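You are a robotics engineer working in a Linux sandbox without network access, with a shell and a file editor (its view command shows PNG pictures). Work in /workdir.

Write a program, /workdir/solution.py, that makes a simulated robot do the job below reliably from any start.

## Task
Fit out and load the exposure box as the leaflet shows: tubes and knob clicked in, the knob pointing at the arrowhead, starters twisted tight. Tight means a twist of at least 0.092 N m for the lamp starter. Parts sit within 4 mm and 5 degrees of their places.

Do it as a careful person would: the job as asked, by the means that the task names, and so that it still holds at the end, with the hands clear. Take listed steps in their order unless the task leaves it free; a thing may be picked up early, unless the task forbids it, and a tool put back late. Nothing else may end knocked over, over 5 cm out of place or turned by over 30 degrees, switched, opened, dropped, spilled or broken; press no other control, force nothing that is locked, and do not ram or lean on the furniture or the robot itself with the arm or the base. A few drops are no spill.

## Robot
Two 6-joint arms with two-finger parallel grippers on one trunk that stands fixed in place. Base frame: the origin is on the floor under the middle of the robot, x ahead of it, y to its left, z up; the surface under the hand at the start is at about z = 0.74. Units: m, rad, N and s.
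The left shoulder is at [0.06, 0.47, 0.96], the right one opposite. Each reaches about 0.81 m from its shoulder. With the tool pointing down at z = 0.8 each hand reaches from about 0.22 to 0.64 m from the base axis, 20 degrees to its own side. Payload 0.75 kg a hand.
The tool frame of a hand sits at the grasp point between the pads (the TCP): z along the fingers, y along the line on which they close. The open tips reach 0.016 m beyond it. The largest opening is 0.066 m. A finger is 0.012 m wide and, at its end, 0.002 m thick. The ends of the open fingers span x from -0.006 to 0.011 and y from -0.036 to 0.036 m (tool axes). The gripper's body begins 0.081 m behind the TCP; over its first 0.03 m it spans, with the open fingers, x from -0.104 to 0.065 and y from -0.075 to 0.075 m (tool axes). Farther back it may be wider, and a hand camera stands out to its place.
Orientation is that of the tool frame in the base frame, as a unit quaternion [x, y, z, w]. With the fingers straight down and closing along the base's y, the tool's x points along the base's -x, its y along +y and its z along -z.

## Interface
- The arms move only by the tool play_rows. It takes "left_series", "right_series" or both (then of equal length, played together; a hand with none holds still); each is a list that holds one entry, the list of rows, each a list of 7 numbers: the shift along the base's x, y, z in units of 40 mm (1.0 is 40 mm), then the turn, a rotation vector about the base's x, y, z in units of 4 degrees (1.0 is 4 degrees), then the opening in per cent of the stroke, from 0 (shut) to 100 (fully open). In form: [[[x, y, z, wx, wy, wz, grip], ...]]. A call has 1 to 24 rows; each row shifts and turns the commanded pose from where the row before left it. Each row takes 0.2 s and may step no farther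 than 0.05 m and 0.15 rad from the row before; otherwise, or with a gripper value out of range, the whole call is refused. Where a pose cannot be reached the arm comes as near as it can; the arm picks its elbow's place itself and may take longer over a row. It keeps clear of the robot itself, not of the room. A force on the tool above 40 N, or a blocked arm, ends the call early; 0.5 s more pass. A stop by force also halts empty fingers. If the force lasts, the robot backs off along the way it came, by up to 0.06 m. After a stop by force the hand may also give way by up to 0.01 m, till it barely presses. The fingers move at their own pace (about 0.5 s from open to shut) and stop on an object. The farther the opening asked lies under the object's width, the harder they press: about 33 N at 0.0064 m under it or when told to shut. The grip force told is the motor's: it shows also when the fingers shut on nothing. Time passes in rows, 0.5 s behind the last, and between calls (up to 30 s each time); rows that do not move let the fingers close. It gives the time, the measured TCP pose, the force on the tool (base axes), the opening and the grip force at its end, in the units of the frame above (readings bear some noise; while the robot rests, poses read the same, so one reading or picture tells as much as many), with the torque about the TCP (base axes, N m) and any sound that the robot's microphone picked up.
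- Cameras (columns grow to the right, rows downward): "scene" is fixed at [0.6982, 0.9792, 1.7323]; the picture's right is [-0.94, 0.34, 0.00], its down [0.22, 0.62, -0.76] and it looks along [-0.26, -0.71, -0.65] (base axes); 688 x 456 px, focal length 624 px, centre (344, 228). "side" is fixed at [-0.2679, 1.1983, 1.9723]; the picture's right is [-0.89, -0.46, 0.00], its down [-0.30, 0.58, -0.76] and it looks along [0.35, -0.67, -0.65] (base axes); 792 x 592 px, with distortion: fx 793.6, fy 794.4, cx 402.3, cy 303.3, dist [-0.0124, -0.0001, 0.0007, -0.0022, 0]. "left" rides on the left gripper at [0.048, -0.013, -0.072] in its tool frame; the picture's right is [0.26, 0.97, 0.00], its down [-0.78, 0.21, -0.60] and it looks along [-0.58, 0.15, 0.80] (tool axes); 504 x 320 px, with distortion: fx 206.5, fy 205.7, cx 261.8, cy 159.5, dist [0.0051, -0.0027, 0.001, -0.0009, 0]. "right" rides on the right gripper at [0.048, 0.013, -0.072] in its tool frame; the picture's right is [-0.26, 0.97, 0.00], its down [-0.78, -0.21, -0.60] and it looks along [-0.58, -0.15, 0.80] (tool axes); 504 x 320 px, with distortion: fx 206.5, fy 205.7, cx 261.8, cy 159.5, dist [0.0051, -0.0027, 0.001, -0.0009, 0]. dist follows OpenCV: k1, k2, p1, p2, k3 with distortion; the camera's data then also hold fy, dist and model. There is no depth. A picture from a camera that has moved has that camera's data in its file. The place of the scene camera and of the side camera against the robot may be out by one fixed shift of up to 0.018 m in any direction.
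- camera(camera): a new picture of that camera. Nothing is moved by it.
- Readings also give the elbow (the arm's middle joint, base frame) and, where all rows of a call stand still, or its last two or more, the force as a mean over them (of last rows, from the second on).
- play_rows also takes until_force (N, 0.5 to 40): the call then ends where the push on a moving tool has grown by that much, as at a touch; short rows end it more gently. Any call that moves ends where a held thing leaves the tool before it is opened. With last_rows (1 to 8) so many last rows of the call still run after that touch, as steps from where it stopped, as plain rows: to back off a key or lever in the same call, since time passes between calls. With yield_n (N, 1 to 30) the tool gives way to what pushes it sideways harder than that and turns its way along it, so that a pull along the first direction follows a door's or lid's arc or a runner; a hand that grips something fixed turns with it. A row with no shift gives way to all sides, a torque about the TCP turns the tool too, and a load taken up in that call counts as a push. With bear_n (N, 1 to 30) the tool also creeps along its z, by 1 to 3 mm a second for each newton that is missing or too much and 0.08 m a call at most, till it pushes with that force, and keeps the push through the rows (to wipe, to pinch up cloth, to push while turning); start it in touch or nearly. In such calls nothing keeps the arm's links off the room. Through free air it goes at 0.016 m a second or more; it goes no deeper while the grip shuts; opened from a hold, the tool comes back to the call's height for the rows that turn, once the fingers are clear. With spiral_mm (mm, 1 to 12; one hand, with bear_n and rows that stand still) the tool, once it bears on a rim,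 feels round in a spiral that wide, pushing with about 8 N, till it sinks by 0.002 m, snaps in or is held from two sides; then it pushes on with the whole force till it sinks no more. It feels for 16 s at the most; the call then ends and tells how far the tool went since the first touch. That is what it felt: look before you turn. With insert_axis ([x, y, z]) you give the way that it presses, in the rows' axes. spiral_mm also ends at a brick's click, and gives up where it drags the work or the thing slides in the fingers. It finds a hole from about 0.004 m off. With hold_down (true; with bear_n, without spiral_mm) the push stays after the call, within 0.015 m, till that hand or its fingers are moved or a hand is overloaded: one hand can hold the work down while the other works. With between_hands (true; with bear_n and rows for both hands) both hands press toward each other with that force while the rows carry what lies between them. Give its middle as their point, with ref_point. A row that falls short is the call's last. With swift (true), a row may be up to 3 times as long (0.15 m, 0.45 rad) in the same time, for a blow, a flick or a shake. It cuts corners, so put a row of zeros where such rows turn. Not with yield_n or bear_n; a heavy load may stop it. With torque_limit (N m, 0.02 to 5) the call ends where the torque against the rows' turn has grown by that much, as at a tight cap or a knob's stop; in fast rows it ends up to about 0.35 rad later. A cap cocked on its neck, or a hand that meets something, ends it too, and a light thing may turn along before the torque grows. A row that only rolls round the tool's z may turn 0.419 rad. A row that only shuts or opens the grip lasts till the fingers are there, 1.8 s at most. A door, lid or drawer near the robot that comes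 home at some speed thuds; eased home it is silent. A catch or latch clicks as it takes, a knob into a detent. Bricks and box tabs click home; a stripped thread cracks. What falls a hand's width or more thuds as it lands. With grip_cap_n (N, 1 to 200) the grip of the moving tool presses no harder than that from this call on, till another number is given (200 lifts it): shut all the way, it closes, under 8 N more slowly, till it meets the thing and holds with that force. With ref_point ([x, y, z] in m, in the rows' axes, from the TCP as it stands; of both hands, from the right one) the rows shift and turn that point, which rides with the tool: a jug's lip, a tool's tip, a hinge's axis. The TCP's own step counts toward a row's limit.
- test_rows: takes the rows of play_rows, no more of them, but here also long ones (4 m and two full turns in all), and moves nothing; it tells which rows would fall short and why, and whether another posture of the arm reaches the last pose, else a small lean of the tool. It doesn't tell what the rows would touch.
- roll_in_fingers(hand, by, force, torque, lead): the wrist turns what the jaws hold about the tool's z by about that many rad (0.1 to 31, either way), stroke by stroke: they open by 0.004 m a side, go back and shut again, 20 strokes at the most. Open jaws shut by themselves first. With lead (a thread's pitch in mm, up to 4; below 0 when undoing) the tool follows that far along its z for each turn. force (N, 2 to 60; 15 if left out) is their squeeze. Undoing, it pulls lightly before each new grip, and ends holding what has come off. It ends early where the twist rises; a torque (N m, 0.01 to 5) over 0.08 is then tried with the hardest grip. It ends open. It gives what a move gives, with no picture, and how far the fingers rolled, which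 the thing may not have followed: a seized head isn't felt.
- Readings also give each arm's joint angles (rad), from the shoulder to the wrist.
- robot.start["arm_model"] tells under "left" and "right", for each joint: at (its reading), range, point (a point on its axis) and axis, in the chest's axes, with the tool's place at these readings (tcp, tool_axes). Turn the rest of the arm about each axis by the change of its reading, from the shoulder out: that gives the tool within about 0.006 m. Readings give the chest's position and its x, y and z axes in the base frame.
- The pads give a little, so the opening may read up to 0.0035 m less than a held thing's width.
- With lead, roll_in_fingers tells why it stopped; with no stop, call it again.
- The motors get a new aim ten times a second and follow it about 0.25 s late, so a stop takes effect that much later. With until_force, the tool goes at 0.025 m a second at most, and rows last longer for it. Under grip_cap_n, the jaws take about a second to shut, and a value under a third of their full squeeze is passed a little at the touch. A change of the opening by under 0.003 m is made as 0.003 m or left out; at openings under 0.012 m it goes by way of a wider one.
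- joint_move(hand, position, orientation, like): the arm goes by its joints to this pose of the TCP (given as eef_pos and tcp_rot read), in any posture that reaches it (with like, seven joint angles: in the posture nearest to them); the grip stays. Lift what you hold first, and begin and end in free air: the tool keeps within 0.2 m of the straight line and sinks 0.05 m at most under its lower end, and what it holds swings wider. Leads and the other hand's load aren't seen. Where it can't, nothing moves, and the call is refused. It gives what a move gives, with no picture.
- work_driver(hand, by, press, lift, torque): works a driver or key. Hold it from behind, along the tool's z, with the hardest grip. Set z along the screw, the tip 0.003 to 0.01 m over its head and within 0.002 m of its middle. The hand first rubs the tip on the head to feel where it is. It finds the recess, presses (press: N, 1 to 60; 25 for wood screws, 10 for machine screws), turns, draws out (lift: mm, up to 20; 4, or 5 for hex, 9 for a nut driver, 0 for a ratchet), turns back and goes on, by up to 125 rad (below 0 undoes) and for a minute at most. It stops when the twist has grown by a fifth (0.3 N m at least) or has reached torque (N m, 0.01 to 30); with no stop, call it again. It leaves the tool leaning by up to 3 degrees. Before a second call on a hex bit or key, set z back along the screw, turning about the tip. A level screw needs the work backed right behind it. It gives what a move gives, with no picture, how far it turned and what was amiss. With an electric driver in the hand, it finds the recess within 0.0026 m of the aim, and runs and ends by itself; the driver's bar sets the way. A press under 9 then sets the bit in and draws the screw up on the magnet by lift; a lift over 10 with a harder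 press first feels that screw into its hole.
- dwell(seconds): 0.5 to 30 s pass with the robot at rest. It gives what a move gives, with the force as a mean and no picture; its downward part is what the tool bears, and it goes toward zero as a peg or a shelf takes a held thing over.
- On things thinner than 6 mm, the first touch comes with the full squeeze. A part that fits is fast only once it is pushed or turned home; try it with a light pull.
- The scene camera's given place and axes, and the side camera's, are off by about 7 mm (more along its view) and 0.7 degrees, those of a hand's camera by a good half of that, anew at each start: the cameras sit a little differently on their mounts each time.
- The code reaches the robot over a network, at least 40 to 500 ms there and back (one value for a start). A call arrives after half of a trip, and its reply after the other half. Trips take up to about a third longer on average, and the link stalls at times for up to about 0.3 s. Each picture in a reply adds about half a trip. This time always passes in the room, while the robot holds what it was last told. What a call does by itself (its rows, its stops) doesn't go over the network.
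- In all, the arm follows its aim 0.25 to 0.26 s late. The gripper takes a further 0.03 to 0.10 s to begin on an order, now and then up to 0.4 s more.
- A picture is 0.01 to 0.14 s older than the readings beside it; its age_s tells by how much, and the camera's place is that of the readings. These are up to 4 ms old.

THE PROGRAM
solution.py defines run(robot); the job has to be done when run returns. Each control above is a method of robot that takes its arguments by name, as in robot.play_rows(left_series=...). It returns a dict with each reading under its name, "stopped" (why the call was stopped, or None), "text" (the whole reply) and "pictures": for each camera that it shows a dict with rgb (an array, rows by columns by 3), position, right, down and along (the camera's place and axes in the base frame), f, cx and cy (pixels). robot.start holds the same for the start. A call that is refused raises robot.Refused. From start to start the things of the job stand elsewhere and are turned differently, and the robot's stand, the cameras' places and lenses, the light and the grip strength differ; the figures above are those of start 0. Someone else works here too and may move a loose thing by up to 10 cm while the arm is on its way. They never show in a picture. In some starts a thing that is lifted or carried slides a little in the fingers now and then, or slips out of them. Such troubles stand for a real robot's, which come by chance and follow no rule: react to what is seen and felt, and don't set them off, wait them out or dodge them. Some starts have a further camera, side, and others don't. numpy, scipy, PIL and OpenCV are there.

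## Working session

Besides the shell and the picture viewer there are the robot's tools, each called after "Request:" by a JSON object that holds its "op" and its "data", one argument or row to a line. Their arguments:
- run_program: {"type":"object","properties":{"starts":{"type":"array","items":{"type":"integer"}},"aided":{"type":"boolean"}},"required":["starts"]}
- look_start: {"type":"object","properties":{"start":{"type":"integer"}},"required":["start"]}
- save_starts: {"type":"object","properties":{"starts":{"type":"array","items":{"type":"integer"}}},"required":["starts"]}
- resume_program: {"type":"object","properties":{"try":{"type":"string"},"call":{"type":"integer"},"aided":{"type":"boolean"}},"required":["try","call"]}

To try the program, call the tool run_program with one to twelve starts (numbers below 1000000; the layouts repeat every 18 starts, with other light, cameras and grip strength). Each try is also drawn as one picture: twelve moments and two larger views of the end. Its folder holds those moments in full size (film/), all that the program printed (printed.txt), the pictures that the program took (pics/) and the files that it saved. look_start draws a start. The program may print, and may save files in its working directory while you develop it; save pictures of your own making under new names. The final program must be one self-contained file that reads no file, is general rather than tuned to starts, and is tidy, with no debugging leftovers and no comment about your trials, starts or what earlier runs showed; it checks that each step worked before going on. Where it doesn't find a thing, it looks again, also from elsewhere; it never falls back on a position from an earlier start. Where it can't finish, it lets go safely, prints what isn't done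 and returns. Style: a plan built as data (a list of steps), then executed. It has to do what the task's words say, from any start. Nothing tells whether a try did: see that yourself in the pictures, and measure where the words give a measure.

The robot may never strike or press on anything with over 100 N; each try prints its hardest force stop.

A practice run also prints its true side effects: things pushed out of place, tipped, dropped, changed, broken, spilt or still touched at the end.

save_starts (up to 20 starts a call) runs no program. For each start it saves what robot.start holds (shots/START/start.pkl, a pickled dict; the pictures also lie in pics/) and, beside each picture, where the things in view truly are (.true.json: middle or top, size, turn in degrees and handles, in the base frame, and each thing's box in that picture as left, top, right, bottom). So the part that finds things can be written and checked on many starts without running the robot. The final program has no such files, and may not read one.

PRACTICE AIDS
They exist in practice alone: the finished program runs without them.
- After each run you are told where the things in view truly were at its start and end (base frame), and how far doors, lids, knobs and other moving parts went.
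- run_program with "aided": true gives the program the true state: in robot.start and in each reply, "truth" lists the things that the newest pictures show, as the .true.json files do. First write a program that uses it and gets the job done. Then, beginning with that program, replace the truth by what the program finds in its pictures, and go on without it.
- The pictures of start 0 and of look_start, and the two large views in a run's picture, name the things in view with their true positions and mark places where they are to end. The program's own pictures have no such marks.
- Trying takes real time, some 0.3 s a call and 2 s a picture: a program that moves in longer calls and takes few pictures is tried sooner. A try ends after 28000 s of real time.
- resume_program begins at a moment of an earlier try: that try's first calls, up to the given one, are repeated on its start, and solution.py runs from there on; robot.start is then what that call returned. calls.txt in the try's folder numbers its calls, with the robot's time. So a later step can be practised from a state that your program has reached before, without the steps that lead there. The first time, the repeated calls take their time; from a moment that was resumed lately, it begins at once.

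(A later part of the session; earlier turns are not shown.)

```bash
cd /workdir && cat src/40_* src/50_* src/60_*
```

```text
# ---------------------------------------------------------------------------------------------------------------
# One arm with its hand and camera
# ---------------------------------------------------------------------------------------------------------------

FULL_GAP = 66.0
ENCODER_STEP = 0.00153
STIFFNESS = np.array([155, 280, 320, 40, 125, 15]) * 1000.0
FRICTION = np.array([2, 8.5, 2.5, 1.5, 3.5, 3.3]) / 1000
NO_PUSH = np.zeros(3)


class Failure(Exception):
    """The job can't go on."""


class Setback(Failure):
    """A step went wrong in a way that another attempt may mend."""


class Arm:
    """Moves the true tool frame, making up for the joints' zero errors and friction."""

    def __init__(self, robot, side):
        self.robot, self.side = robot, side
        self.outward = 1 if side == 'left' else -1
        self.mirror = np.array([-1, 1, 1, -1, 1, -1]) if side == 'left' else np.ones(6)
        shoulder = np.add(robot.start['chest position'], robot.start['arm_model'][side]['point'][1])
        self.told_base = self.base = shift(*(1000 * shoulder - TABLE_HEIGHT * UP))
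        self.zero, self.sightings = np.zeros(6), []
        self.held, self.grasp, self.clicked = None, None, False
        self.read(robot.start)
        self.aim, self.opening = self.joints, self.gap
        picture = robot.start['pictures'][side]
        camera = shift(*(1000 * np.array(picture['position']) - TABLE_HEIGHT * UP))
        camera[:3, :3] = Rotation.from_matrix(np.c_[picture['right'], picture['down'], picture['along']]).as_matrix()
        self.told_mount = self.mount = inverse(self.pose()) @ camera
        self.mounts, self.casts = [], []

    def read(self, reply):
        self.joints = np.delete(reply[f'{self.side}_joint angles'], 2) * self.mirror
        self.gap = 1000 * reply[f'{self.side}_finger_gap']
        self.force = np.array(reply[f'{self.side}_contact_force'])
        self.torque = np.array(reply[f'{self.side}_wrist_torque'])
        for sound in re.findall('snap|pop', ' '.join(re.findall('^heard.*', reply.get('text', ''), re.MULTILINE))):
            self.clicked = sound == 'snap'
        return reply

    def pose(self, joints=None):
        return self.base @ forward((self.joints if joints is None else joints) + self.zero)

    def solve(self, pose):
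        return backward(inverse(self.base) @ pose) - self.zero

    def command(self, aims, **options):
        """Plays rows through the given joint commands."""
        rows, last = [], self.aim
        for aim in aims:
            step = difference(forward(aim), forward(last))
            count = int(max(norm(step[:3]) / 44, norm(step[3:]) / 0.135)) + 1
            poses = forward(np.linspace(last, aim, count + 1))
            steps = difference(poses[1:], poses[:-1]) / np.repeat([40, 4 * DEG], 3)
            rows += [[*step.tolist(), 100 * min(self.opening / FULL_GAP, 1)] for step in steps]
            last = aim
        self.aim = last
        for first in range(0, len(rows), 24):
            reply = self.read(self.robot.play_rows(**{f'{self.side}_series': [rows[first:first + 24]]}, **options))
            if reply['stopped'] or 'out of reach' in reply['text']:
                self.aim = self.joints
                break
        return reply

    def leads(self, joints, ways, push):
        """How far the commands must lead joints that move these ways (1, 0, -1) while the tool pushes."""
        slopes = jacobian(joints + self.zero)
        sag = 17 * (slopes[Z] - 130 * np.cross(slopes[3:].T, self.pose(joints)[:3, Z])[:, Z]) / STIFFNESS
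        load = push @ slopes[:3] / STIFFNESS
        ways = np.where(np.abs(load) > FRICTION, np.sign(load), ways)
        return sag + load + ways * (FRICTION + 0.37 * np.abs(sag + load))

    def drive(self, path, push=NO_PUSH, touching=False, **options):
        """Leads the joints along a path, a row for each entry. In free air it learns where the command stands."""
        last, ways, aims = self.joints, np.zeros(6), []
        for share, joints in zip(np.arange(1, len(path) + 1) / len(path), path):
            moving = np.abs(joints - last) > 0.65 * ENCODER_STEP
            ways, last = np.where(moving, np.sign(joints - last), ways), np.where(moving, joints, last)
            aims.append(last + self.leads(last, ways, share * push))
        reply = self.command(aims + aims[-1:], **options)
        if not (touching or push.any() or reply['stopped']):
            miss = difference(forward(self.joints), forward(last))
            self.aim = self.aim + (self.joints - last) * 0.7 / max(1, norm(miss[:3]) / 15, norm(miss[3:]) / 0.05)
        return reply

    def glide(self, pose, pace=12.0, **options):
        """Moves the tool in a straight line, by pace mm a row."""
        start = self.pose()
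        change = difference(pose, start)
        count = int(max(norm(change[:3]) / pace, norm(change[3:]) / 0.1)) + 1
        poses = np.array([displaced(start, change * share) for share in np.arange(1, count + 1) / count])
        return self.drive(self.solve(poses), **options)

    def nudge(self, step, point, free, **options):
        """Shifts a point of the tool's frame by a short step, with the given joints alone."""
        slopes = jacobian(self.joints + self.zero)
        slopes[:3] += np.cross(slopes[3:].T, self.pose()[:3, :3] @ point).T
        weights = np.array([1, 1, 1, 25, 25, 100])
        change = np.zeros(6)
        change[free] = np.linalg.lstsq((weights[:, None] * slopes)[:, free], weights * step, rcond=0.02)[0]
        return self.drive([self.joints + change], **options)

    def settle(self, pose, point=np.zeros(3), tolerance=0.8):
        """Brings a point of the tool's frame right above or below its place in the pose; gives what is left."""
        for attempt in range(7):
            error = difference(pose @ shift(*point), self.pose() @ shift(*point))
            if norm(error[:3]) > 3.5 or norm(error[3:]) > 0.03:
                self.glide(pose)
            elif norm(error[[0, 1, 5]] * (1, 1, 70)) > tolerance:
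                self.nudge(error, point, [3, 4, 5])
            else:
                break
        return norm(difference(pose @ shift(*point), self.pose() @ shift(*point))[:2])

    def relax(self):
        """Stops pushing."""
        self.glide(self.pose(), touching=True)

    def grip(self, opening, **options):
        self.opening = opening
        return self.command([self.aim], **options)

    def view(self):
        picture = self.robot.camera(camera=self.side)['pictures'][self.side]
        view = View(picture, self.pose() @ self.mount)
        view.joints = self.joints
        if len(self.mounts) < 14 and self.gap > FULL_GAP - 3:
            self.measure_mount(view)
        to_camera = inverse(self.mount)
        for side, part in product((-1, 1), (np.vstack([FINGER_TIP, FINGER_WAIST, FINGER_ROOT]), KNUCKLE)):
            view.cover(transform(to_camera, on_finger(part, self.gap, side)))
        if len(self.casts) < 18:
            self.casts.append(view.own_cast())
        view.cast = np.median(self.casts, 0)
        return view

    def measure_mount(self, view):
        """Finds how the camera sits on the hand from where the fingers show."""
        view.pose = self.told_mount
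        tool, share = fit_fingers(view, self.gap, (np.eye(4), self.told_mount, (6, 6, 12, 0.01, 0.01, 0.01)))
        self.mounts.append((share, difference(inverse(tool) @ self.told_mount, self.told_mount)))
        best = sorted(self.mounts, key=lambda mount: -mount[0])[:len(self.mounts) // 3 + 1]
        self.mount = displaced(self.told_mount, np.median([error for _, error in best], 0))
        view.pose = self.pose() @ self.mount
# ---------------------------------------------------------------------------------------------------------------
# What is known of the room
# ---------------------------------------------------------------------------------------------------------------


@dataclass
class Looks:
    """How a kind of thing is found: by a patch of one colour, and by the ways in which it can rest."""
    count: int
    colour: str
    patch: tuple
    areas: tuple
    reach: float
    enough: float
    rests: np.ndarray


def headings(rest, count, span=2 * np.pi):
    return turn(Z, np.arange(count) * span / count) @ rest


LYING = turn(Y, np.pi / 2)
LOOKS = {
    'box': Looks(1, 'teal', (0, 0, 45), (8000, 90000), 70, 0.3, headings(shift(), 24)),
    'tube': Looks(3, 'lilac', (0, 0, 0), (500, 3200), 15, 0.42, headings(shift(z=9) @ LYING, 24, np.pi)),
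    'starter': Looks(3, 'green', (0, 0, 9), (25, 500), 8, 0.38,
                     np.vstack([headings(shift(z=10.5) @ LYING, 16), [shift(z=18), shift(z=18) @ DOWN]])),
    'knob': Looks(1, 'black', (0, 0, 12), (350, 1600), 6, 0.46, headings(shift(), 18)),
    'glass': Looks(1, 'olive', (0, 0, 5), (7000, 36000), 36, 0.3, headings(shift(), 24, np.pi)),
    'screen': Looks(1, 'pink', (0, 0, 3), (2500, 16000), 30, 0.3, headings(shift(), 18, np.pi)),
    'pad': Looks(1, 'brown', (0, 0, 45), (250, 2600), 15, 0.18, headings(shift(), 18, np.pi)),
    'weight': Looks(2, 'red', (0, 0, 15), (700, 3200), 9, 0.42, headings(shift(), 1)),
}
LEVELS = (0, FLOOR_Z, 25, PANEL_Z, 51, 64, 74)
PARTS = [kind for kind in LOOKS if kind != 'box']
GRID = np.stack(np.meshgrid(np.arange(150, 800, 5.0), np.arange(-700, 700, 5.0), 0.0, indexing='ij'), -1)[:, :, 0]


def sun_turned(view, pose):
    """Whether the glass has its sun on the other side than this pose says; None if that is hidden."""
    disc = np.array([(12 + x, y, PANE_Z) for x, y in product(np.linspace(-6, 6, 7), repeat=2)])
    pixels = view.project(transform(pose @ turn(Z, circle(2)), disc))
    here, there = sample(view.smooth, pixels).mean((1, 2))
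    return there < here if sample(view.free, pixels).min() > 0.5 else None


def line_angle(view, pose):
    """By how much the knob's line, which is lighter than both its flanks, is turned from the x axis of this pose."""
    along, across = np.linspace(2.5, 12, 20), np.arange(-50, 51) / 10
    strip = np.stack(np.meshgrid(along, across, 16.8, indexing='ij'), -1).reshape(-1, 3)
    light, angle = np.log(view.smooth.mean(2) + 0.05), 0.0
    for angles in circle(60), np.zeros(1), np.zeros(1):
        profiles = sample(light, view.project(transform(pose @ turn(Z, angle + angles), strip)))
        profiles = profiles.reshape(len(angles), len(along), -1)
        slopes = profiles[..., 12:] - profiles[..., :-12]
        rising, falling = slopes[..., :-32], -slopes[..., 32:]
        best = np.minimum(rising, falling).mean(1).max(1).argmax()
        middles = across[22:-22][(rising + falling)[best].argmax(1)]
        good = np.abs(middles - np.polyval(np.polyfit(along, middles, 1), along)).argsort()[:17]
        angle += angles[best] + np.arctan(np.polyfit(along[good], middles[good], 1)[0])
    return angle


def scored_fit(view, kind, pose, spread, frame=None, others=(), reaches=(6, 4, 3, 2.5)):
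    """Fits a thing that is at about this pose; gives the pose, a score up to 1 and the share in sight."""
    pose, met = fit(view, SHAPES[kind], pose, spread, frame, others, reaches)
    if kind == 'knob':
        pose = pose @ turn(Z, line_angle(view, pose))
    score, seen = agreement(view, SHAPES[kind], pose, others=others)
    return pose, 0.6 * score[0] / max(seen, 0.3) + 0.4 * met.mean(), seen


def refine(view, kind, pose, others):
    """The scored fit of a thing that rests on a level."""
    close = norm(place(pose) - place(view.pose)) < 220
    spread = (8, 8, 3.0 if kind == 'tube' else 1.5 if close else 0.2, 0.01, 0.01, 0.15)
    if kind == 'tube' and pose[Z, 3] < 15:
        pose = shift(z=10 - pose[Z, 3]) @ pose
    if kind == 'glass':
        pose = fit(view, SHAPES[kind], pose, spread, others=others)[0]
        pose = pose @ turn(Z, np.pi * bool(sun_turned(view, pose)))
    return scored_fit(view, kind, pose, spread, others=others)


def search(view, kind, seed, others=(), level=0.0):
    """Like refine, for a thing of which only the place of its patch is known."""
    looks, shape = LOOKS[kind], SHAPES[kind]
    patches = transform(looks.rests, [looks.patch])[:, 0]
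    pixel = view.project([seed])
    spots = np.array([view.on_level(pixel, level + height)[0] for height in patches[:, Z]])
    matches = [best_match(view, shape, [pose], looks.reach, 9, others)
               for pose in shift(*(spots - patches).T) @ looks.rests]
    found = [(np.eye(4), -1.0, 0.0)]
    for score, pose in sorted(matches, key=lambda match: -match[0])[:4]:
        if score > 0.05:
            for angle, reach in (5 * DEG, looks.reach / 4), (1.5 * DEG, looks.reach / 12):
                poses = [displaced(pose, [0, 0, 0, 0, 0, angle * k]) for k in (0, -1, 1)]
                pose = best_match(view, shape, poses, reach, 7, others)[1]
            found.append(refine(view, kind, pose, others))
    return max(found, key=lambda result: result[1])


def patches_of(view, kind, level=0.0):
    looks = LOOKS[kind]
    seeds = blobs(view, looks.colour, level + transform(looks.rests[0], [looks.patch])[0, Z], looks.areas)
    return [seed for seed in seeds if (GRID[0, 0] < seed)[:2].all() and (seed < GRID[-1, -1] + (150, 0, 0))[:2].all()]


def doubt_of(view, thing):
    """Grows with the distance and the slant at which the thing is seen."""
    ray = place(view.pose) - thing.middle
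    return norm(ray) / max(unit(ray)[Z], 0.1)


class Room:
    def __init__(self):
        self.things = [Thing('stand', np.eye(4), True)]
        self.bare, self.covered = np.zeros((2, *GRID.shape[:2]))
        self.lost, self.homes, self.misses = {}, {}, []

    def all(self, kind):
        return [thing for thing in self.things if thing.kind == kind]

    def loose(self, kind=None):
        return [thing for thing in self.things if not thing.fitted and kind in (None, thing.kind)]

    def missing(self):
        return [kind for kind in PARTS if len(self.all(kind)) < LOOKS[kind].count]

    @property
    def box(self):
        return self.all('box')[0]

    def besides(self, *things):
        return [thing for thing in self.things if thing not in things]

    def clearance(self, points, radii=0.0, ignore=(), table=True):
        """The least room, up to 30 mm, around each set of spheres."""
        flat, radii = points.reshape(-1, 3), np.broadcast_to(radii, points.shape[:-1]).ravel()
        room = np.minimum(flat[:, Z] - radii, 30) if table else np.full(len(flat), 30.0)
        for thing in self.besides(*ignore):
            corners = transform(thing.pose, thing.shape.corners)
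            near = np.flatnonzero(flat[:, Z] - radii - corners[:, Z].max() < room)
            outside = np.maximum(corners.min(0) - flat[near], flat[near] - corners.max(0)).max(1) - radii[near]
            near = near[outside < room[near]]
            for part in np.array_split(near, len(near) // 20000 + 1) if len(near) else ():
                local = transform(inverse(thing.pose), flat[part])
                room[part] = np.minimum(room[part], thing.shape.distance(local) - radii[part])
        return room.reshape(points.shape[:-1]).min(-1)

    def note_table(self, view):
        local = transform(inverse(view.pose), GRID)
        for votes, colour in (self.bare, 'table'), (self.covered, 'wood'):
            chance = cv2.medianBlur(view.colour(colour) * view.free, 5)
            votes += (sample(chance, view.pixels(local)) > 0.5) & (local[..., Z] > 50) & (norm(local) < 600)

    def open_table(self):
        """The cells of the grid that lie well within what was seen of the table's top."""
        rim = cv2.morphologyEx((self.bare > 2 * self.covered + 1).astype(np.uint8), cv2.MORPH_CLOSE, np.ones((7, 7)))
        return cv2.erode(rim, np.ones((3, 3)), borderValue=0) > 0

    def on_open_table(self, points):
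        cells = np.clip(np.rint((points - GRID[0, 0])[..., :2] / 5).astype(int), 0, np.array(self.bare.shape) - 1)
        return self.open_table()[cells[..., X], cells[..., Y]]

    def ground(self, point):
        """The height of the table, or of the highest fitted thing, at a point."""
        depths = [thing.shape.cast(transform(inverse(thing.pose), [(*point[:2], 200)])[0], -thing.pose[Z:3, :3])[0][0]
                  for thing in self.things if thing.fitted]
        return max(0, 200 - min(depths))

    def taken(self, point, margin):
        """Whether the point lies in a fitted thing, or within the outer measures of a loose one."""
        for thing in self.things:
            local = transform(inverse(thing.pose), [point])
            outside = np.abs(local - thing.shape.middle) - np.ptp(thing.shape.corners, axis=0) / 2
            if (thing.shape.distance(local)[0] if thing.fitted else outside.max()) < margin:
                return True
        return False

    def recheck(self, view, thing, wanted):
        """Corrects the pose of a loose thing that shows well, or forgets it if it has gone."""
        others, doubt = self.besides(thing), doubt_of(view, thing)
        if doubt > min(max(thing.doubt, 280), 700):
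            return
        if agreement(view, thing.shape, thing.pose, others=others)[1] < (0.1 if wanted else 0.8):
            return
        results = [refine(view, thing.kind, pose, others)
                   for pose in (thing.pose, best_match(view, thing.shape, [thing.pose], 12, 13, others)[1])]
        pose, score, _ = max(results, key=lambda result: result[1])
        if score > LOOKS[thing.kind].enough:
            thing.pose, thing.doubt = pose, doubt
        else:
            self.things.remove(thing)

    def discover(self, view, kind, level):
        """Adds the things of a kind that rest on a level and are not yet known."""
        fixed = [thing for thing in self.things if thing.fitted]
        for seed in patches_of(view, kind, level):
            local = transform(inverse(view.pose), [seed])
            if (view.hidden(local, fixed) | view.hidden(2 * local, self.all(kind)))[0] or self.taken(seed, 2):
                continue
            if level and abs(self.ground(seed) - level) > 8:
                continue
            pose, score, seen = search(view, kind, seed, fixed, level)
            thing = Thing(kind, pose)
            thing.doubt = doubt_of(view, thing) / seen ** 2 if seen > 0.6 else np.inf
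            if score > LOOKS[kind].enough and thing.doubt < 900 and not self.taken(thing.middle, 3 if level else 7):
                self.things.append(thing)

    def update(self, view, kinds=PARTS, wanted=None):
        self.note_table(view)
        for thing in self.loose():
            self.recheck(view, thing, thing is wanted)
        for kind, level in product(kinds, LEVELS):
            if not level or kind in self.lost and kind in self.missing():
                self.discover(view, kind, level)
# ---------------------------------------------------------------------------------------------------------------
# Moving through free air and looking
# ---------------------------------------------------------------------------------------------------------------

PARKED = np.array([0.0, -0.35, 1.95, 0.0, 1.5, 0.0])
SIGHT_LINE = unit(np.array([0.0, -0.36, 1.0]))


def moving_spheres(arm):
    """The hand and what it holds, in the tool frame."""
    centres, radii = hand_spheres(arm.gap)
    if arm.held:
        points = transform(arm.held.pose, arm.held.shape.points[::max(1, len(arm.held.shape.points) // 120)])
        centres, radii = np.vstack([centres, points]), np.r_[radii, np.zeros(len(points))]
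    return centres, radii


def raised(arm, joints, height):
    """The joints with the shoulder lifted until the tool is about that high."""
    tool = place(arm.pose(joints))
    angle = max(0.0, height - tool[Z]) / norm(tool[:2] - place(arm.base)[:2])
    return np.clip(joints + angle * np.array([0, -1, 0, 0, np.cos(joints[3]), 0]), JOINT_LOW - 0.1, JOINT_HIGH + 0.05)


def rows_through(corners, pace):
    """Joints for each row of a move through the corners that starts and ends gently."""
    fine = np.vstack([np.linspace(a, b, 30) for a, b in zip(corners, corners[1:])])
    poses = forward(fine)
    steps = difference(poses[1:], poses[:-1])
    effort = np.r_[0, np.cumsum(np.maximum(norm(steps[:, :3]) / pace, norm(steps[:, 3:]) / 0.125) + 1e-9)]
    speeds = np.ones(int(effort[-1]) + 3)
    speeds[[1, -2]], speeds[[0, -1]] = 0.7, 0.35
    marks = np.cumsum(speeds) / speeds.sum() * effort[-1]
    return np.stack([np.interp(marks, effort, column) for column in fine.T], -1)


def travel(arm, room, joints):
    """Goes to the joints by the lowest way that is clear."""
    centres, radii = moving_spheres(arm)
    ends = room.clearance(transform(arm.pose(np.array([arm.joints, joints])), centres), radii)
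    ways = []
    for height in range(0, 400, 30):
        corners = [arm.joints, raised(arm, arm.joints, height), raised(arm, joints, height), joints]
        path = rows_through(corners, 10.0)
        poses = arm.pose(path)
        gone = norm(place(poses)[:, None] - place(poses[[0, -1]]))
        needed = np.minimum((ends - 4 + gone / 6).min(1), 20)
        ways.append(((room.clearance(transform(poses, centres), radii) - needed).min(), corners))
        if ways[-1][0] >= 0:
            break
    spare, corners = max(ways, key=lambda way: way[0])
    if spare < -15:
        raise Setback('there is no clear way for the arm')
    if stopped := arm.drive(rows_through(corners, 28.0 if arm.held else 38.0))['stopped']:
        raise Setback(f'the arm was stopped on its way ({stopped})')


def is_parked(arm):
    return np.abs(arm.joints - PARKED).max() < 0.1


def make_way(arms, room, worker=None):
    """Parks the arms that have nothing to do."""
    for arm in arms:
        if arm is not worker and not is_parked(arm):
            travel(arm, room, PARKED)


def handiest(arms, room, point):
    """The arm that is best placed to look at a point; the other is parked."""
    arm = min(arms, key=lambda arm: norm(point - place(arm.base)) - 250 * (not is_parked(arm)))
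    make_way(arms, room, arm)
    return arm


def look(arm, room, point, distance, heading=None, steepness=1.0, floor=0.0):
    """Takes a picture of a point from above, if asked with the picture's top toward a heading."""
    slants = np.vstack([[np.eye(4)]] + [turn(Z, circle(10)) @ turn(Y, slant * DEG) @ turn(Z, -circle(10))
                                        for slant in (12, 24, 36, 48)])
    rays = combine(slants, turn(Z, circle(24)) @ DOWN)
    cameras = shift(*point) @ rays @ shift(z=-distance) @ turn(X, np.arcsin(SIGHT_LINE[Y]))
    tools = cameras @ inverse(arm.mount)
    joints = arm.solve(tools)
    cost = steepness * (angle_between(rays[:, :3, Z], -UP) / 0.4) ** 2 + 0.3 * norm(joints - arm.joints)
    if heading is not None:
        cost += 4 * angle_between(-cameras[:, :2, Y], np.array([np.cos(heading), np.sin(heading)]))
    usable = np.flatnonzero((joint_margin(joints) > 0.05) & (place(tools)[:, Z] > floor))
    centres, radii = moving_spheres(arm)
    for index in usable[cost[usable].argsort()]:
        if room.clearance(transform(tools[index], centres), radii) >= 22:
            travel(arm, room, joints[index])
            return arm.view()
    return None
```

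```bash
cd /workdir && cat src/65_* src/70_*
```

```text
# ---------------------------------------------------------------------------------------------------------------
# Finding the things, and the arms' own errors
# ---------------------------------------------------------------------------------------------------------------

AHEAD = shift(z=60)
ARM_SPREAD = np.r_[np.array([1, 1.5, 1.5, 3, 3, 3]) * DEG, [5, 5, 8], [0.3 * DEG] * 3]
# Looks as (x, y, distance, heading in degrees): at the table for the left arm, at the box in its own frame.
FIRST_LOOKS = [(430, 0, 430, 0), (430, 0, 430, 180), (600, 0, 430, 180), (600, 150, 430, 180), (430, 250, 430, 90),
               (430, -250, 430, 270), (650, -150, 430, 0), (300, 0, 430, 180)]
BOX_LOOKS = [(0, -20, 280, 180), (0, -90, 190, 250), (0, 60, 200, 180), (-20, -90, 160, 130), (0, 40, 170, 90),
             (0, -60, 200, 20), (20, 40, 170, -40), (0, -90, 170, -90)]
TABLE_LOOKS = [(600, 170, 300, 180), (620, 420, 300, 180), (450, 420, 300, 180), (430, 260, 330, 270),
               (280, 420, 300, 180), (260, 260, 330, 250), (250, 60, 300, 180)]


def calibrate(arms, box):
    """Solves for the joints' zeros, the shoulders' poses and the box's place from all sightings of the box."""
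    tables = [[np.array(column) for column in zip(*arm.sightings)] for arm in arms]
    spread = np.r_[np.tile(ARM_SPREAD, len(arms)), 100, 100, 0.5]

    def unpack(x):
        x = x * spread
        return ([(part[:6], displaced(arm.told_base, part[6:])) for arm, part in zip(arms, x[:-3].reshape(-1, 12))],
                displaced(box.pose, np.r_[x[-3:-1], 0, 0, 0, x[-1]]))

    def residuals(x):
        (errors, box_pose), parts = unpack(x), [x]
        for arm, (zero, base), (joints, cameras, weights) in (row for row in zip(arms, errors, tables) if row[2]):
            misses = to_vector(inverse(base @ forward(joints + zero) @ AHEAD) @ box_pose @ cameras
                               @ inverse(arm.mount) @ AHEAD)
            misses = (weights @ misses[..., None])[..., 0]
            parts.append((misses / (1 + (misses ** 2).sum(1, keepdims=True) / 25) ** 0.25).ravel())
        return np.concatenate(parts)

    errors, box.pose = unpack(least_squares(residuals, np.zeros(len(spread))).x)
    for arm, (zero, base) in zip(arms, errors):
        arm.zero, arm.base = zero, base


def sight_box(arms, arm, room, view):
    """Fits the box to a picture, if enough of it shows, and learns from that."""
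    shape, pose = room.box.shape, room.box.pose
    view.pose = arm.pose(view.joints) @ arm.mount
    if agreement(view, shape, pose)[1] < (0.25 if arm.sightings else 0.5):
        return
    if len(arm.sightings) < 3:
        poses = [displaced(pose, [0, 0, 0, 0, 0, angle * DEG]) for angle in np.linspace(-15, 15, 11)]
        pose = best_match(view, shape, poses, 25 if arm.sightings else 60, 21)[1]
    pose, met = fit(view, shape, pose, (10, 10, 15, 0.08, 0.08, 0.08), reaches=(14, 10, 6, 4, 3, 2.5))
    if met.mean() > 0.26:
        points, _, normals, _, _ = visible_edges(view, shape, pose, ())
        slopes = edge_slopes(view, transform(pose, points), normals, view.pose @ inverse(arm.mount) @ AHEAD)
        doubt = inverse(slopes.T @ slopes / 12 + 1e-4 * np.eye(6)) + np.diag(np.repeat([0.4, 0.15 * DEG], 3) ** 2)
        arm.sightings.append((view.joints, inverse(pose) @ view.pose, np.linalg.cholesky(inverse(doubt)).T))
        calibrate(arms, room.box)


def find_box(view):
    for seed in patches_of(view, 'box'):
        pose, score, seen = search(view, 'box', seed)
        if score > LOOKS['box'].enough and seen > 0.6:
            return shift(*place(pose)[:2]) @ turn(Z, np.arctan2(pose[Y, X], pose[X, X]))
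    return None


def find_leaflet(views, box):
    """The leaflet leans back behind the box; its foot and sides are sought as borders between paper and table."""
    inner = np.array([(0, y, 12) for y in range(-195, 196, 15)]
                     + [(0, y, z) for y in (-198, 198) for z in range(20, 130, 12)], float)
    outer = inner + np.where(inner[:, 2:] == 12, (10, 0, -22), np.sign(inner) * (0, 24, 0))
    best, spans = (0.0, box.pose @ shift(x=280)), np.array([200, 240, 0.6])
    for count in 25, 9, 9:
        x, y, angle = (np.linspace(-span, span, count) for span in spans)
        poses = combine(best[1] @ shift(*np.meshgrid(x, y)), turn(Z, angle[::1 + count // 20]))
        inside, outside = (transform(poses @ turn(Y, 36 * DEG), points) for points in (inner, outer))
        score = sum((sample(view.colour('paper') * view.free, view.project(inside))
                     * sample(view.colour('table') * view.free, view.project(outside))).mean(1) for view in views)
        best, spans = (score.max(), poses[score.argmax()]), spans * 3 / count
    return best[1] @ turn(Y, 36 * DEG) if best[0] > 0.6 else None


def survey(arms, room):
    """Finds the box and the leaflet from high up, then lets each arm look at the box and over its side."""
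    first, views = arms[-1], []
    for arm in arms:
        arm.drive(rows_through([arm.joints, raised(arm, arm.joints, 300), raised(arm, PARKED, 300)], 38))
    for x, y, distance, heading in FIRST_LOOKS:
        if view := look(first, room, (x, y, 0), distance, heading * DEG, floor=285):
            views.append((first, view))
            if not room.all('box') and (pose := find_box(view)) is not None:
                room.things.append(Thing('box', pose, True))
            if room.all('box'):
                sight_box(arms, first, room, view)
        if len(first.sightings) >= 2 and len(views) >= 3:
            if (pose := find_leaflet(reposed(views), room.box)) is not None:
                room.things.append(Thing('leaflet', pose, True))
                break
    if not first.sightings:
        raise Failure('the box was not found')
    for arm in arms[::-1]:
        for number, (x, y, distance, heading) in enumerate(BOX_LOOKS * 2):
            if number >= len(BOX_LOOKS) and len(arm.sightings) >= 6:
                break
            point = transform(room.box.pose, [(x, y, 30)])[0]
            distance, floor = (distance, 90) if arm.sightings else (300, 170)
            if view := look(arm, room, point, distance, -heading * DEG * arm.outward, 0.4, floor):
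                views.append((arm, view))
                sight_box(arms, arm, room, view)
        for x, y, distance, heading in TABLE_LOOKS:
            if view := look(arm, room, (x, y * arm.outward, 0), distance, heading * DEG * arm.outward, floor=120):
                views.append((arm, view))
                sight_box(arms, arm, room, view)
        travel(arm, room, PARKED)
    if (pose := find_leaflet(reposed(views), room.box)) is not None:
        room.things = room.besides(*room.all('leaflet')) + [Thing('leaflet', pose, True)]
    for view in reposed(views)[::-1]:
        room.update(view)
    if room.missing():
        look_for(arms, room, lambda: not room.missing(), room.missing())


def look_for(arms, room, found, kinds, near=None):
    """Looks over the table from more places, first around a point, until the things are found."""
    spots = np.array([(x, y, 0) for x in (290, 450, 610) for y in (-520, -370, -220, -70, 70, 220, 370, 520)], float)
    if near is None:
        near = np.mean([thing.middle for thing in room.loose()] + [place(room.box.pose)], 0)
    spots = [near * (1, 1, 0)] * 2 + sorted(spots, key=lambda spot: norm(spot - near)) * 2
    for number, spot in enumerate(spots):
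        arm = handiest(arms, room, spot)
        if view := look(arm, room, spot, 270, np.pi + (number % 2 + number // 26) * 1.6 * arm.outward, floor=110):
            room.update(view, kinds)
        if found():
            return True
    return False


def follow_box(room, view):
    """Finds whether the box has been shifted, and lets the parts that are fitted in it go along."""
    box, fits = room.box, []
    parts = [thing for thing in room.things if thing.fitted and thing.kind in PARTS]
    for reach in 0, 25, 110:
        poses = [displaced(box.pose, [0, 0, 0, 0, 0, angle]) for angle in np.linspace(-reach, reach, 13) / 200]
        pose = best_match(view, box.shape, poses, reach, 25)[1] if reach else box.pose
        others = [Thing(part.kind, pose @ inverse(box.pose) @ part.pose) for part in parts]
        fits.append(fit(view, box.shape, pose, (10, 10, 1, 0.003, 0.003, 0.08), None, others, (14, 10, 6, 4, 3, 2.5)))
    pose, met = max(fits, key=lambda result: result[1].sum())
    change = difference(pose, box.pose) * (1, 1, 0, 0, 0, 1)
    if met.mean() > 0.2 and norm(change * (1, 1, 0, 0, 0, 150)) > 1.5:
        motion = displaced(box.pose, change) @ inverse(box.pose)
        for thing in box, *parts:
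            thing.pose = motion @ thing.pose


def take_stock(arms, room, kind):
    """Looks again at the box, and at the place where a part of this kind was last."""
    if view := look(handiest(arms, room, room.box.middle), room, room.box.middle, 300, floor=110):
        follow_box(room, view)
        room.update(view, [kind])
    if (spot := room.lost.get(kind)) is not None:
        if view := look(handiest(arms, room, spot), room, spot, 230, floor=110):
            room.update(view, [kind])


def reposed(views):
    """The pictures, with their cameras' poses by what is now known of the arms."""
    for arm, view in views:
        view.pose = arm.pose(view.joints) @ arm.mount
    return [view for _, view in views]
# ---------------------------------------------------------------------------------------------------------------
# Choosing grasps, and places to set a thing down where one grasp can't take it all the way
# ---------------------------------------------------------------------------------------------------------------

PAD_MIDDLE = 3.0
TILTS = (0, -12, 12, -24, 24, -34, 34)
STEEPEST = 36 * DEG
REGRASP_COST = 1.6


@dataclass(eq=False)
class Grasp:
    """The tool's pose in a thing's frame, and the gap on and around the thing. A makeshift only serves to move it."""
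    pose: np.ndarray
    width: float
    opening: float
    cost: float
    makeshift: bool


def grasps(frames, depth, width, opening, cost=0.0, makeshift=False, tilts=TILTS):
    """Grasps down the frames' z that close along their y, with the origin that far beyond the TCP."""
    leans = DOWN @ turn(Y, np.array(tilts) * DEG) @ shift(-PAD_MIDDLE, 0, -depth)
    return [Grasp(pose, width, opening, cost, makeshift) for pose in combine(frames, leans)]


def by_the_bars(x, y, z, width, ways):
    """Grasps on the bars of a frame, best on the middle of a long one."""
    def bar(places, heading, cost, makeshift):
        frames = combine(combine(ways, np.array([shift(*spot, z) for spot in places])), turn(Z, circle(2) + heading))
        return grasps(frames, 10, width, width + 15, cost, makeshift)
    return (bar([(x, 0)], np.pi / 2, 0, False) + bar([(0, y)], 0, 1.5, True)
            + bar([(x, -y / 3), (x, y / 3)], np.pi / 2, 2.5, True))


NO_TURN, HALF_TURNS = turn(Z, circle(1)), turn(Z, circle(2))
ACROSS, BAND = inverse(LYING), shift(z=10)
GRASPS = {
    'tube': (grasps(ACROSS, 11, 16, 28) + grasps(ACROSS, 12.5, 16, 23, 1.0, True)
             + grasps(shift(z=[-27, 27]) @ ACROSS, 12.5, 16, 23, 2.0, True)),
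    'starter': (grasps(BAND, 11, 21, 34) + grasps(BAND, 11, 21, 34, 0, True, (-45, 45, -56, 56, -135, 135))
                + grasps(shift(z=[-5, 5]) @ ACROSS, 10, 21, 32, 0.1, True) + grasps(ACROSS, 12.5, 21, 27, 1.5, True)
                + grasps(turn(X, np.pi / 2) @ HALF_TURNS, 10, 36, 46, 1.0, True, [0])
                + grasps(turn(X, np.pi) @ BAND, 11, 21, 34, 0, True)),
    'knob': (grasps(shift(z=11) @ HALF_TURNS, 11, 30, 44)
             + grasps(shift(z=11) @ turn(Z, np.delete(circle(24), [0, 12])), 11, 30, 42, 0.15)),
    'glass': by_the_bars(73, 99, 14.5, 10, HALF_TURNS),
    'screen': by_the_bars(54.5, 80.5, 23, 18, NO_TURN),
    'pad': grasps(shift(z=38) @ HALF_TURNS, 5, 14, 32) + grasps(shift(z=38) @ turn(Z, circle(4)[1::2]), 7, 49, 62, 0.7),
    'weight': grasps(shift(z=11), 9, 44, 60) + grasps(shift(z=14), 11, 44, 53, 1.0, True),
}
# The turns that leave a thing looking the same, and how many of its ways to rest are passed over for each one tried.
TWINS = {'tube': combine(turn(Z, circle(36)), turn(X, circle(2))), 'starter': turn(Z, circle(24)), 'knob': NO_TURN,
         'glass': NO_TURN, 'screen': HALF_TURNS, 'pad': HALF_TURNS, 'weight': turn(Z, circle(24))}
REST_STEPS = {'tube': 4, 'starter': 2, 'knob': 6, 'glass': 3, 'screen': 3, 'pad': 3, 'weight': 1}


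def grasp_costs(arm, room, thing, poses, grasp, opening):
    """For each pose of the thing: how awkward the grasp is there, and the best pose of the tool."""
    tools = poses[:, None] @ TWINS[thing.kind] @ grasp.pose
    tilt = angle_between(tools[..., :3, Z], -UP)
    costs = np.where(tilt < 58 * DEG, (tilt / 0.6) ** 2, np.inf)
    joints = arm.solve(tools[np.isfinite(costs)])
    margin = joint_margin(joints)
    costs[np.isfinite(costs)] += np.where(margin > 0, np.exp(-margin / 0.12), np.inf) + 0.04 * np.abs(joints[:, 5])
    for miss in room.misses:
        costs += 1.5 * (norm((tools - miss)[..., :3, :] * (25, 25, 25, 1)).max(-1) < 10)
    if len(poses) > 1:
        np.put_along_axis(costs, costs.argsort(1)[:, 6:], np.inf, 1)
    usable = np.isfinite(costs)
    if usable.any():
        centres, radii = hand_spheres(opening)
        spheres = transform(tools[usable], centres)
        radii = radii + 8 * (radii > 0)
        low, free = (spheres[..., Z] - radii).min(1), room.clearance(spheres, radii, [thing], table=False)
        costs[usable] += np.where((free > 0) & (low > -1.5), 2 * np.exp(-np.abs(free) / 2.5) + np.maximum(0.5 - low, 0),
                                  np.inf)
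    return costs.min(1), tools[np.arange(len(poses)), costs.argmin(1)]


def resting_places(arms, room, thing, goal):
    """Poses on bare table: some that both arms reach, and some on the way to the goal."""
    spots = GRID[::2, ::3][room.open_table()[::2, ::3]]
    spans = np.array([norm(spots[:, :2] - place(arm.base)[:2]) for arm in arms])
    detour = norm(spots - thing.middle) + 0.5 * norm(spots - place(goal)) + 3 * np.abs(spans.min(0) - 420)
    outline = thing.shape.points[::len(thing.shape.points) // 60]
    places = []
    for ranking, rest in product((spans.max(0), detour), LOOKS[thing.kind].rests[::REST_STEPS[thing.kind]]):
        poses = shift(*spots[ranking.argsort()[:700]].T) @ rest
        poses = poses[room.on_open_table(transform(poses, 0.9 * outline)).all(-1)]
        poses = poses[room.clearance(transform(poses, outline), 0, [thing], table=False) > 12] if len(poses) else poses
        for _ in range(10 if thing.kind in ('starter', 'weight') and rest[Z, Z] > 0.9 else 3):
            places += list(poses[:1])
            poses = poses[norm(place(poses) - place(poses[:1])) > 35]
    return np.array(places).reshape(-1, 4, 4)


@dataclass
class Leg:
    """One arm takes the thing at a pose of its tool and leaves it at the end pose."""
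    arm: Arm
    grasp: Grasp
    tool: np.ndarray
    end: np.ndarray
    last: bool


def next_leg(arms, room, thing, goal):
    """The first leg of the cheapest way to the goal."""
    holds = list(product(arms, GRASPS[thing.kind]))

    def options(poses, useful, spare=None):
        costs, tools = np.full((len(poses), len(holds)), np.inf), np.zeros((len(poses), len(holds), 4, 4))
        for index in np.flatnonzero(useful):
            arm, grasp = holds[index]
            costs[:, index], tools[:, index] = grasp_costs(arm, room, thing, poses, grasp,
                                                           grasp.width + spare if spare else grasp.opening)
        return costs, tools

    extra = np.array([grasp.cost for _, grasp in holds])
    take, takes = options(thing.pose[None], extra >= 0)
    leave, leaves = options(goal[None], [not grasp.makeshift for _, grasp in holds], 6)
    onward = np.where(angle_between(leaves[..., :3, Z], -UP) < STEEPEST, leave + extra, np.inf)
    if (take + onward).min() > REGRASP_COST and len(places := resting_places(arms, room, thing, goal)):
        relay, relays = options(places, np.isfinite(take[0]) | (extra < 0.5))
        remaining = (relay + onward).min(1)
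        remaining = np.minimum(remaining, (relay + extra + (relay + remaining[:, None]).min(0)).min(1) + REGRASP_COST)
        onward = np.vstack([onward, relay + extra + remaining[:, None] + REGRASP_COST])
        leaves = np.vstack([leaves, relays])
    total = take + onward
    if not np.isfinite(total.min()):
        return None
    where, which = np.unravel_index(total.argmin(), total.shape)
    arm, grasp = holds[which]
    return Leg(arm, grasp, takes[0, which], leaves[where, which] @ inverse(grasp.pose), where == 0)
```

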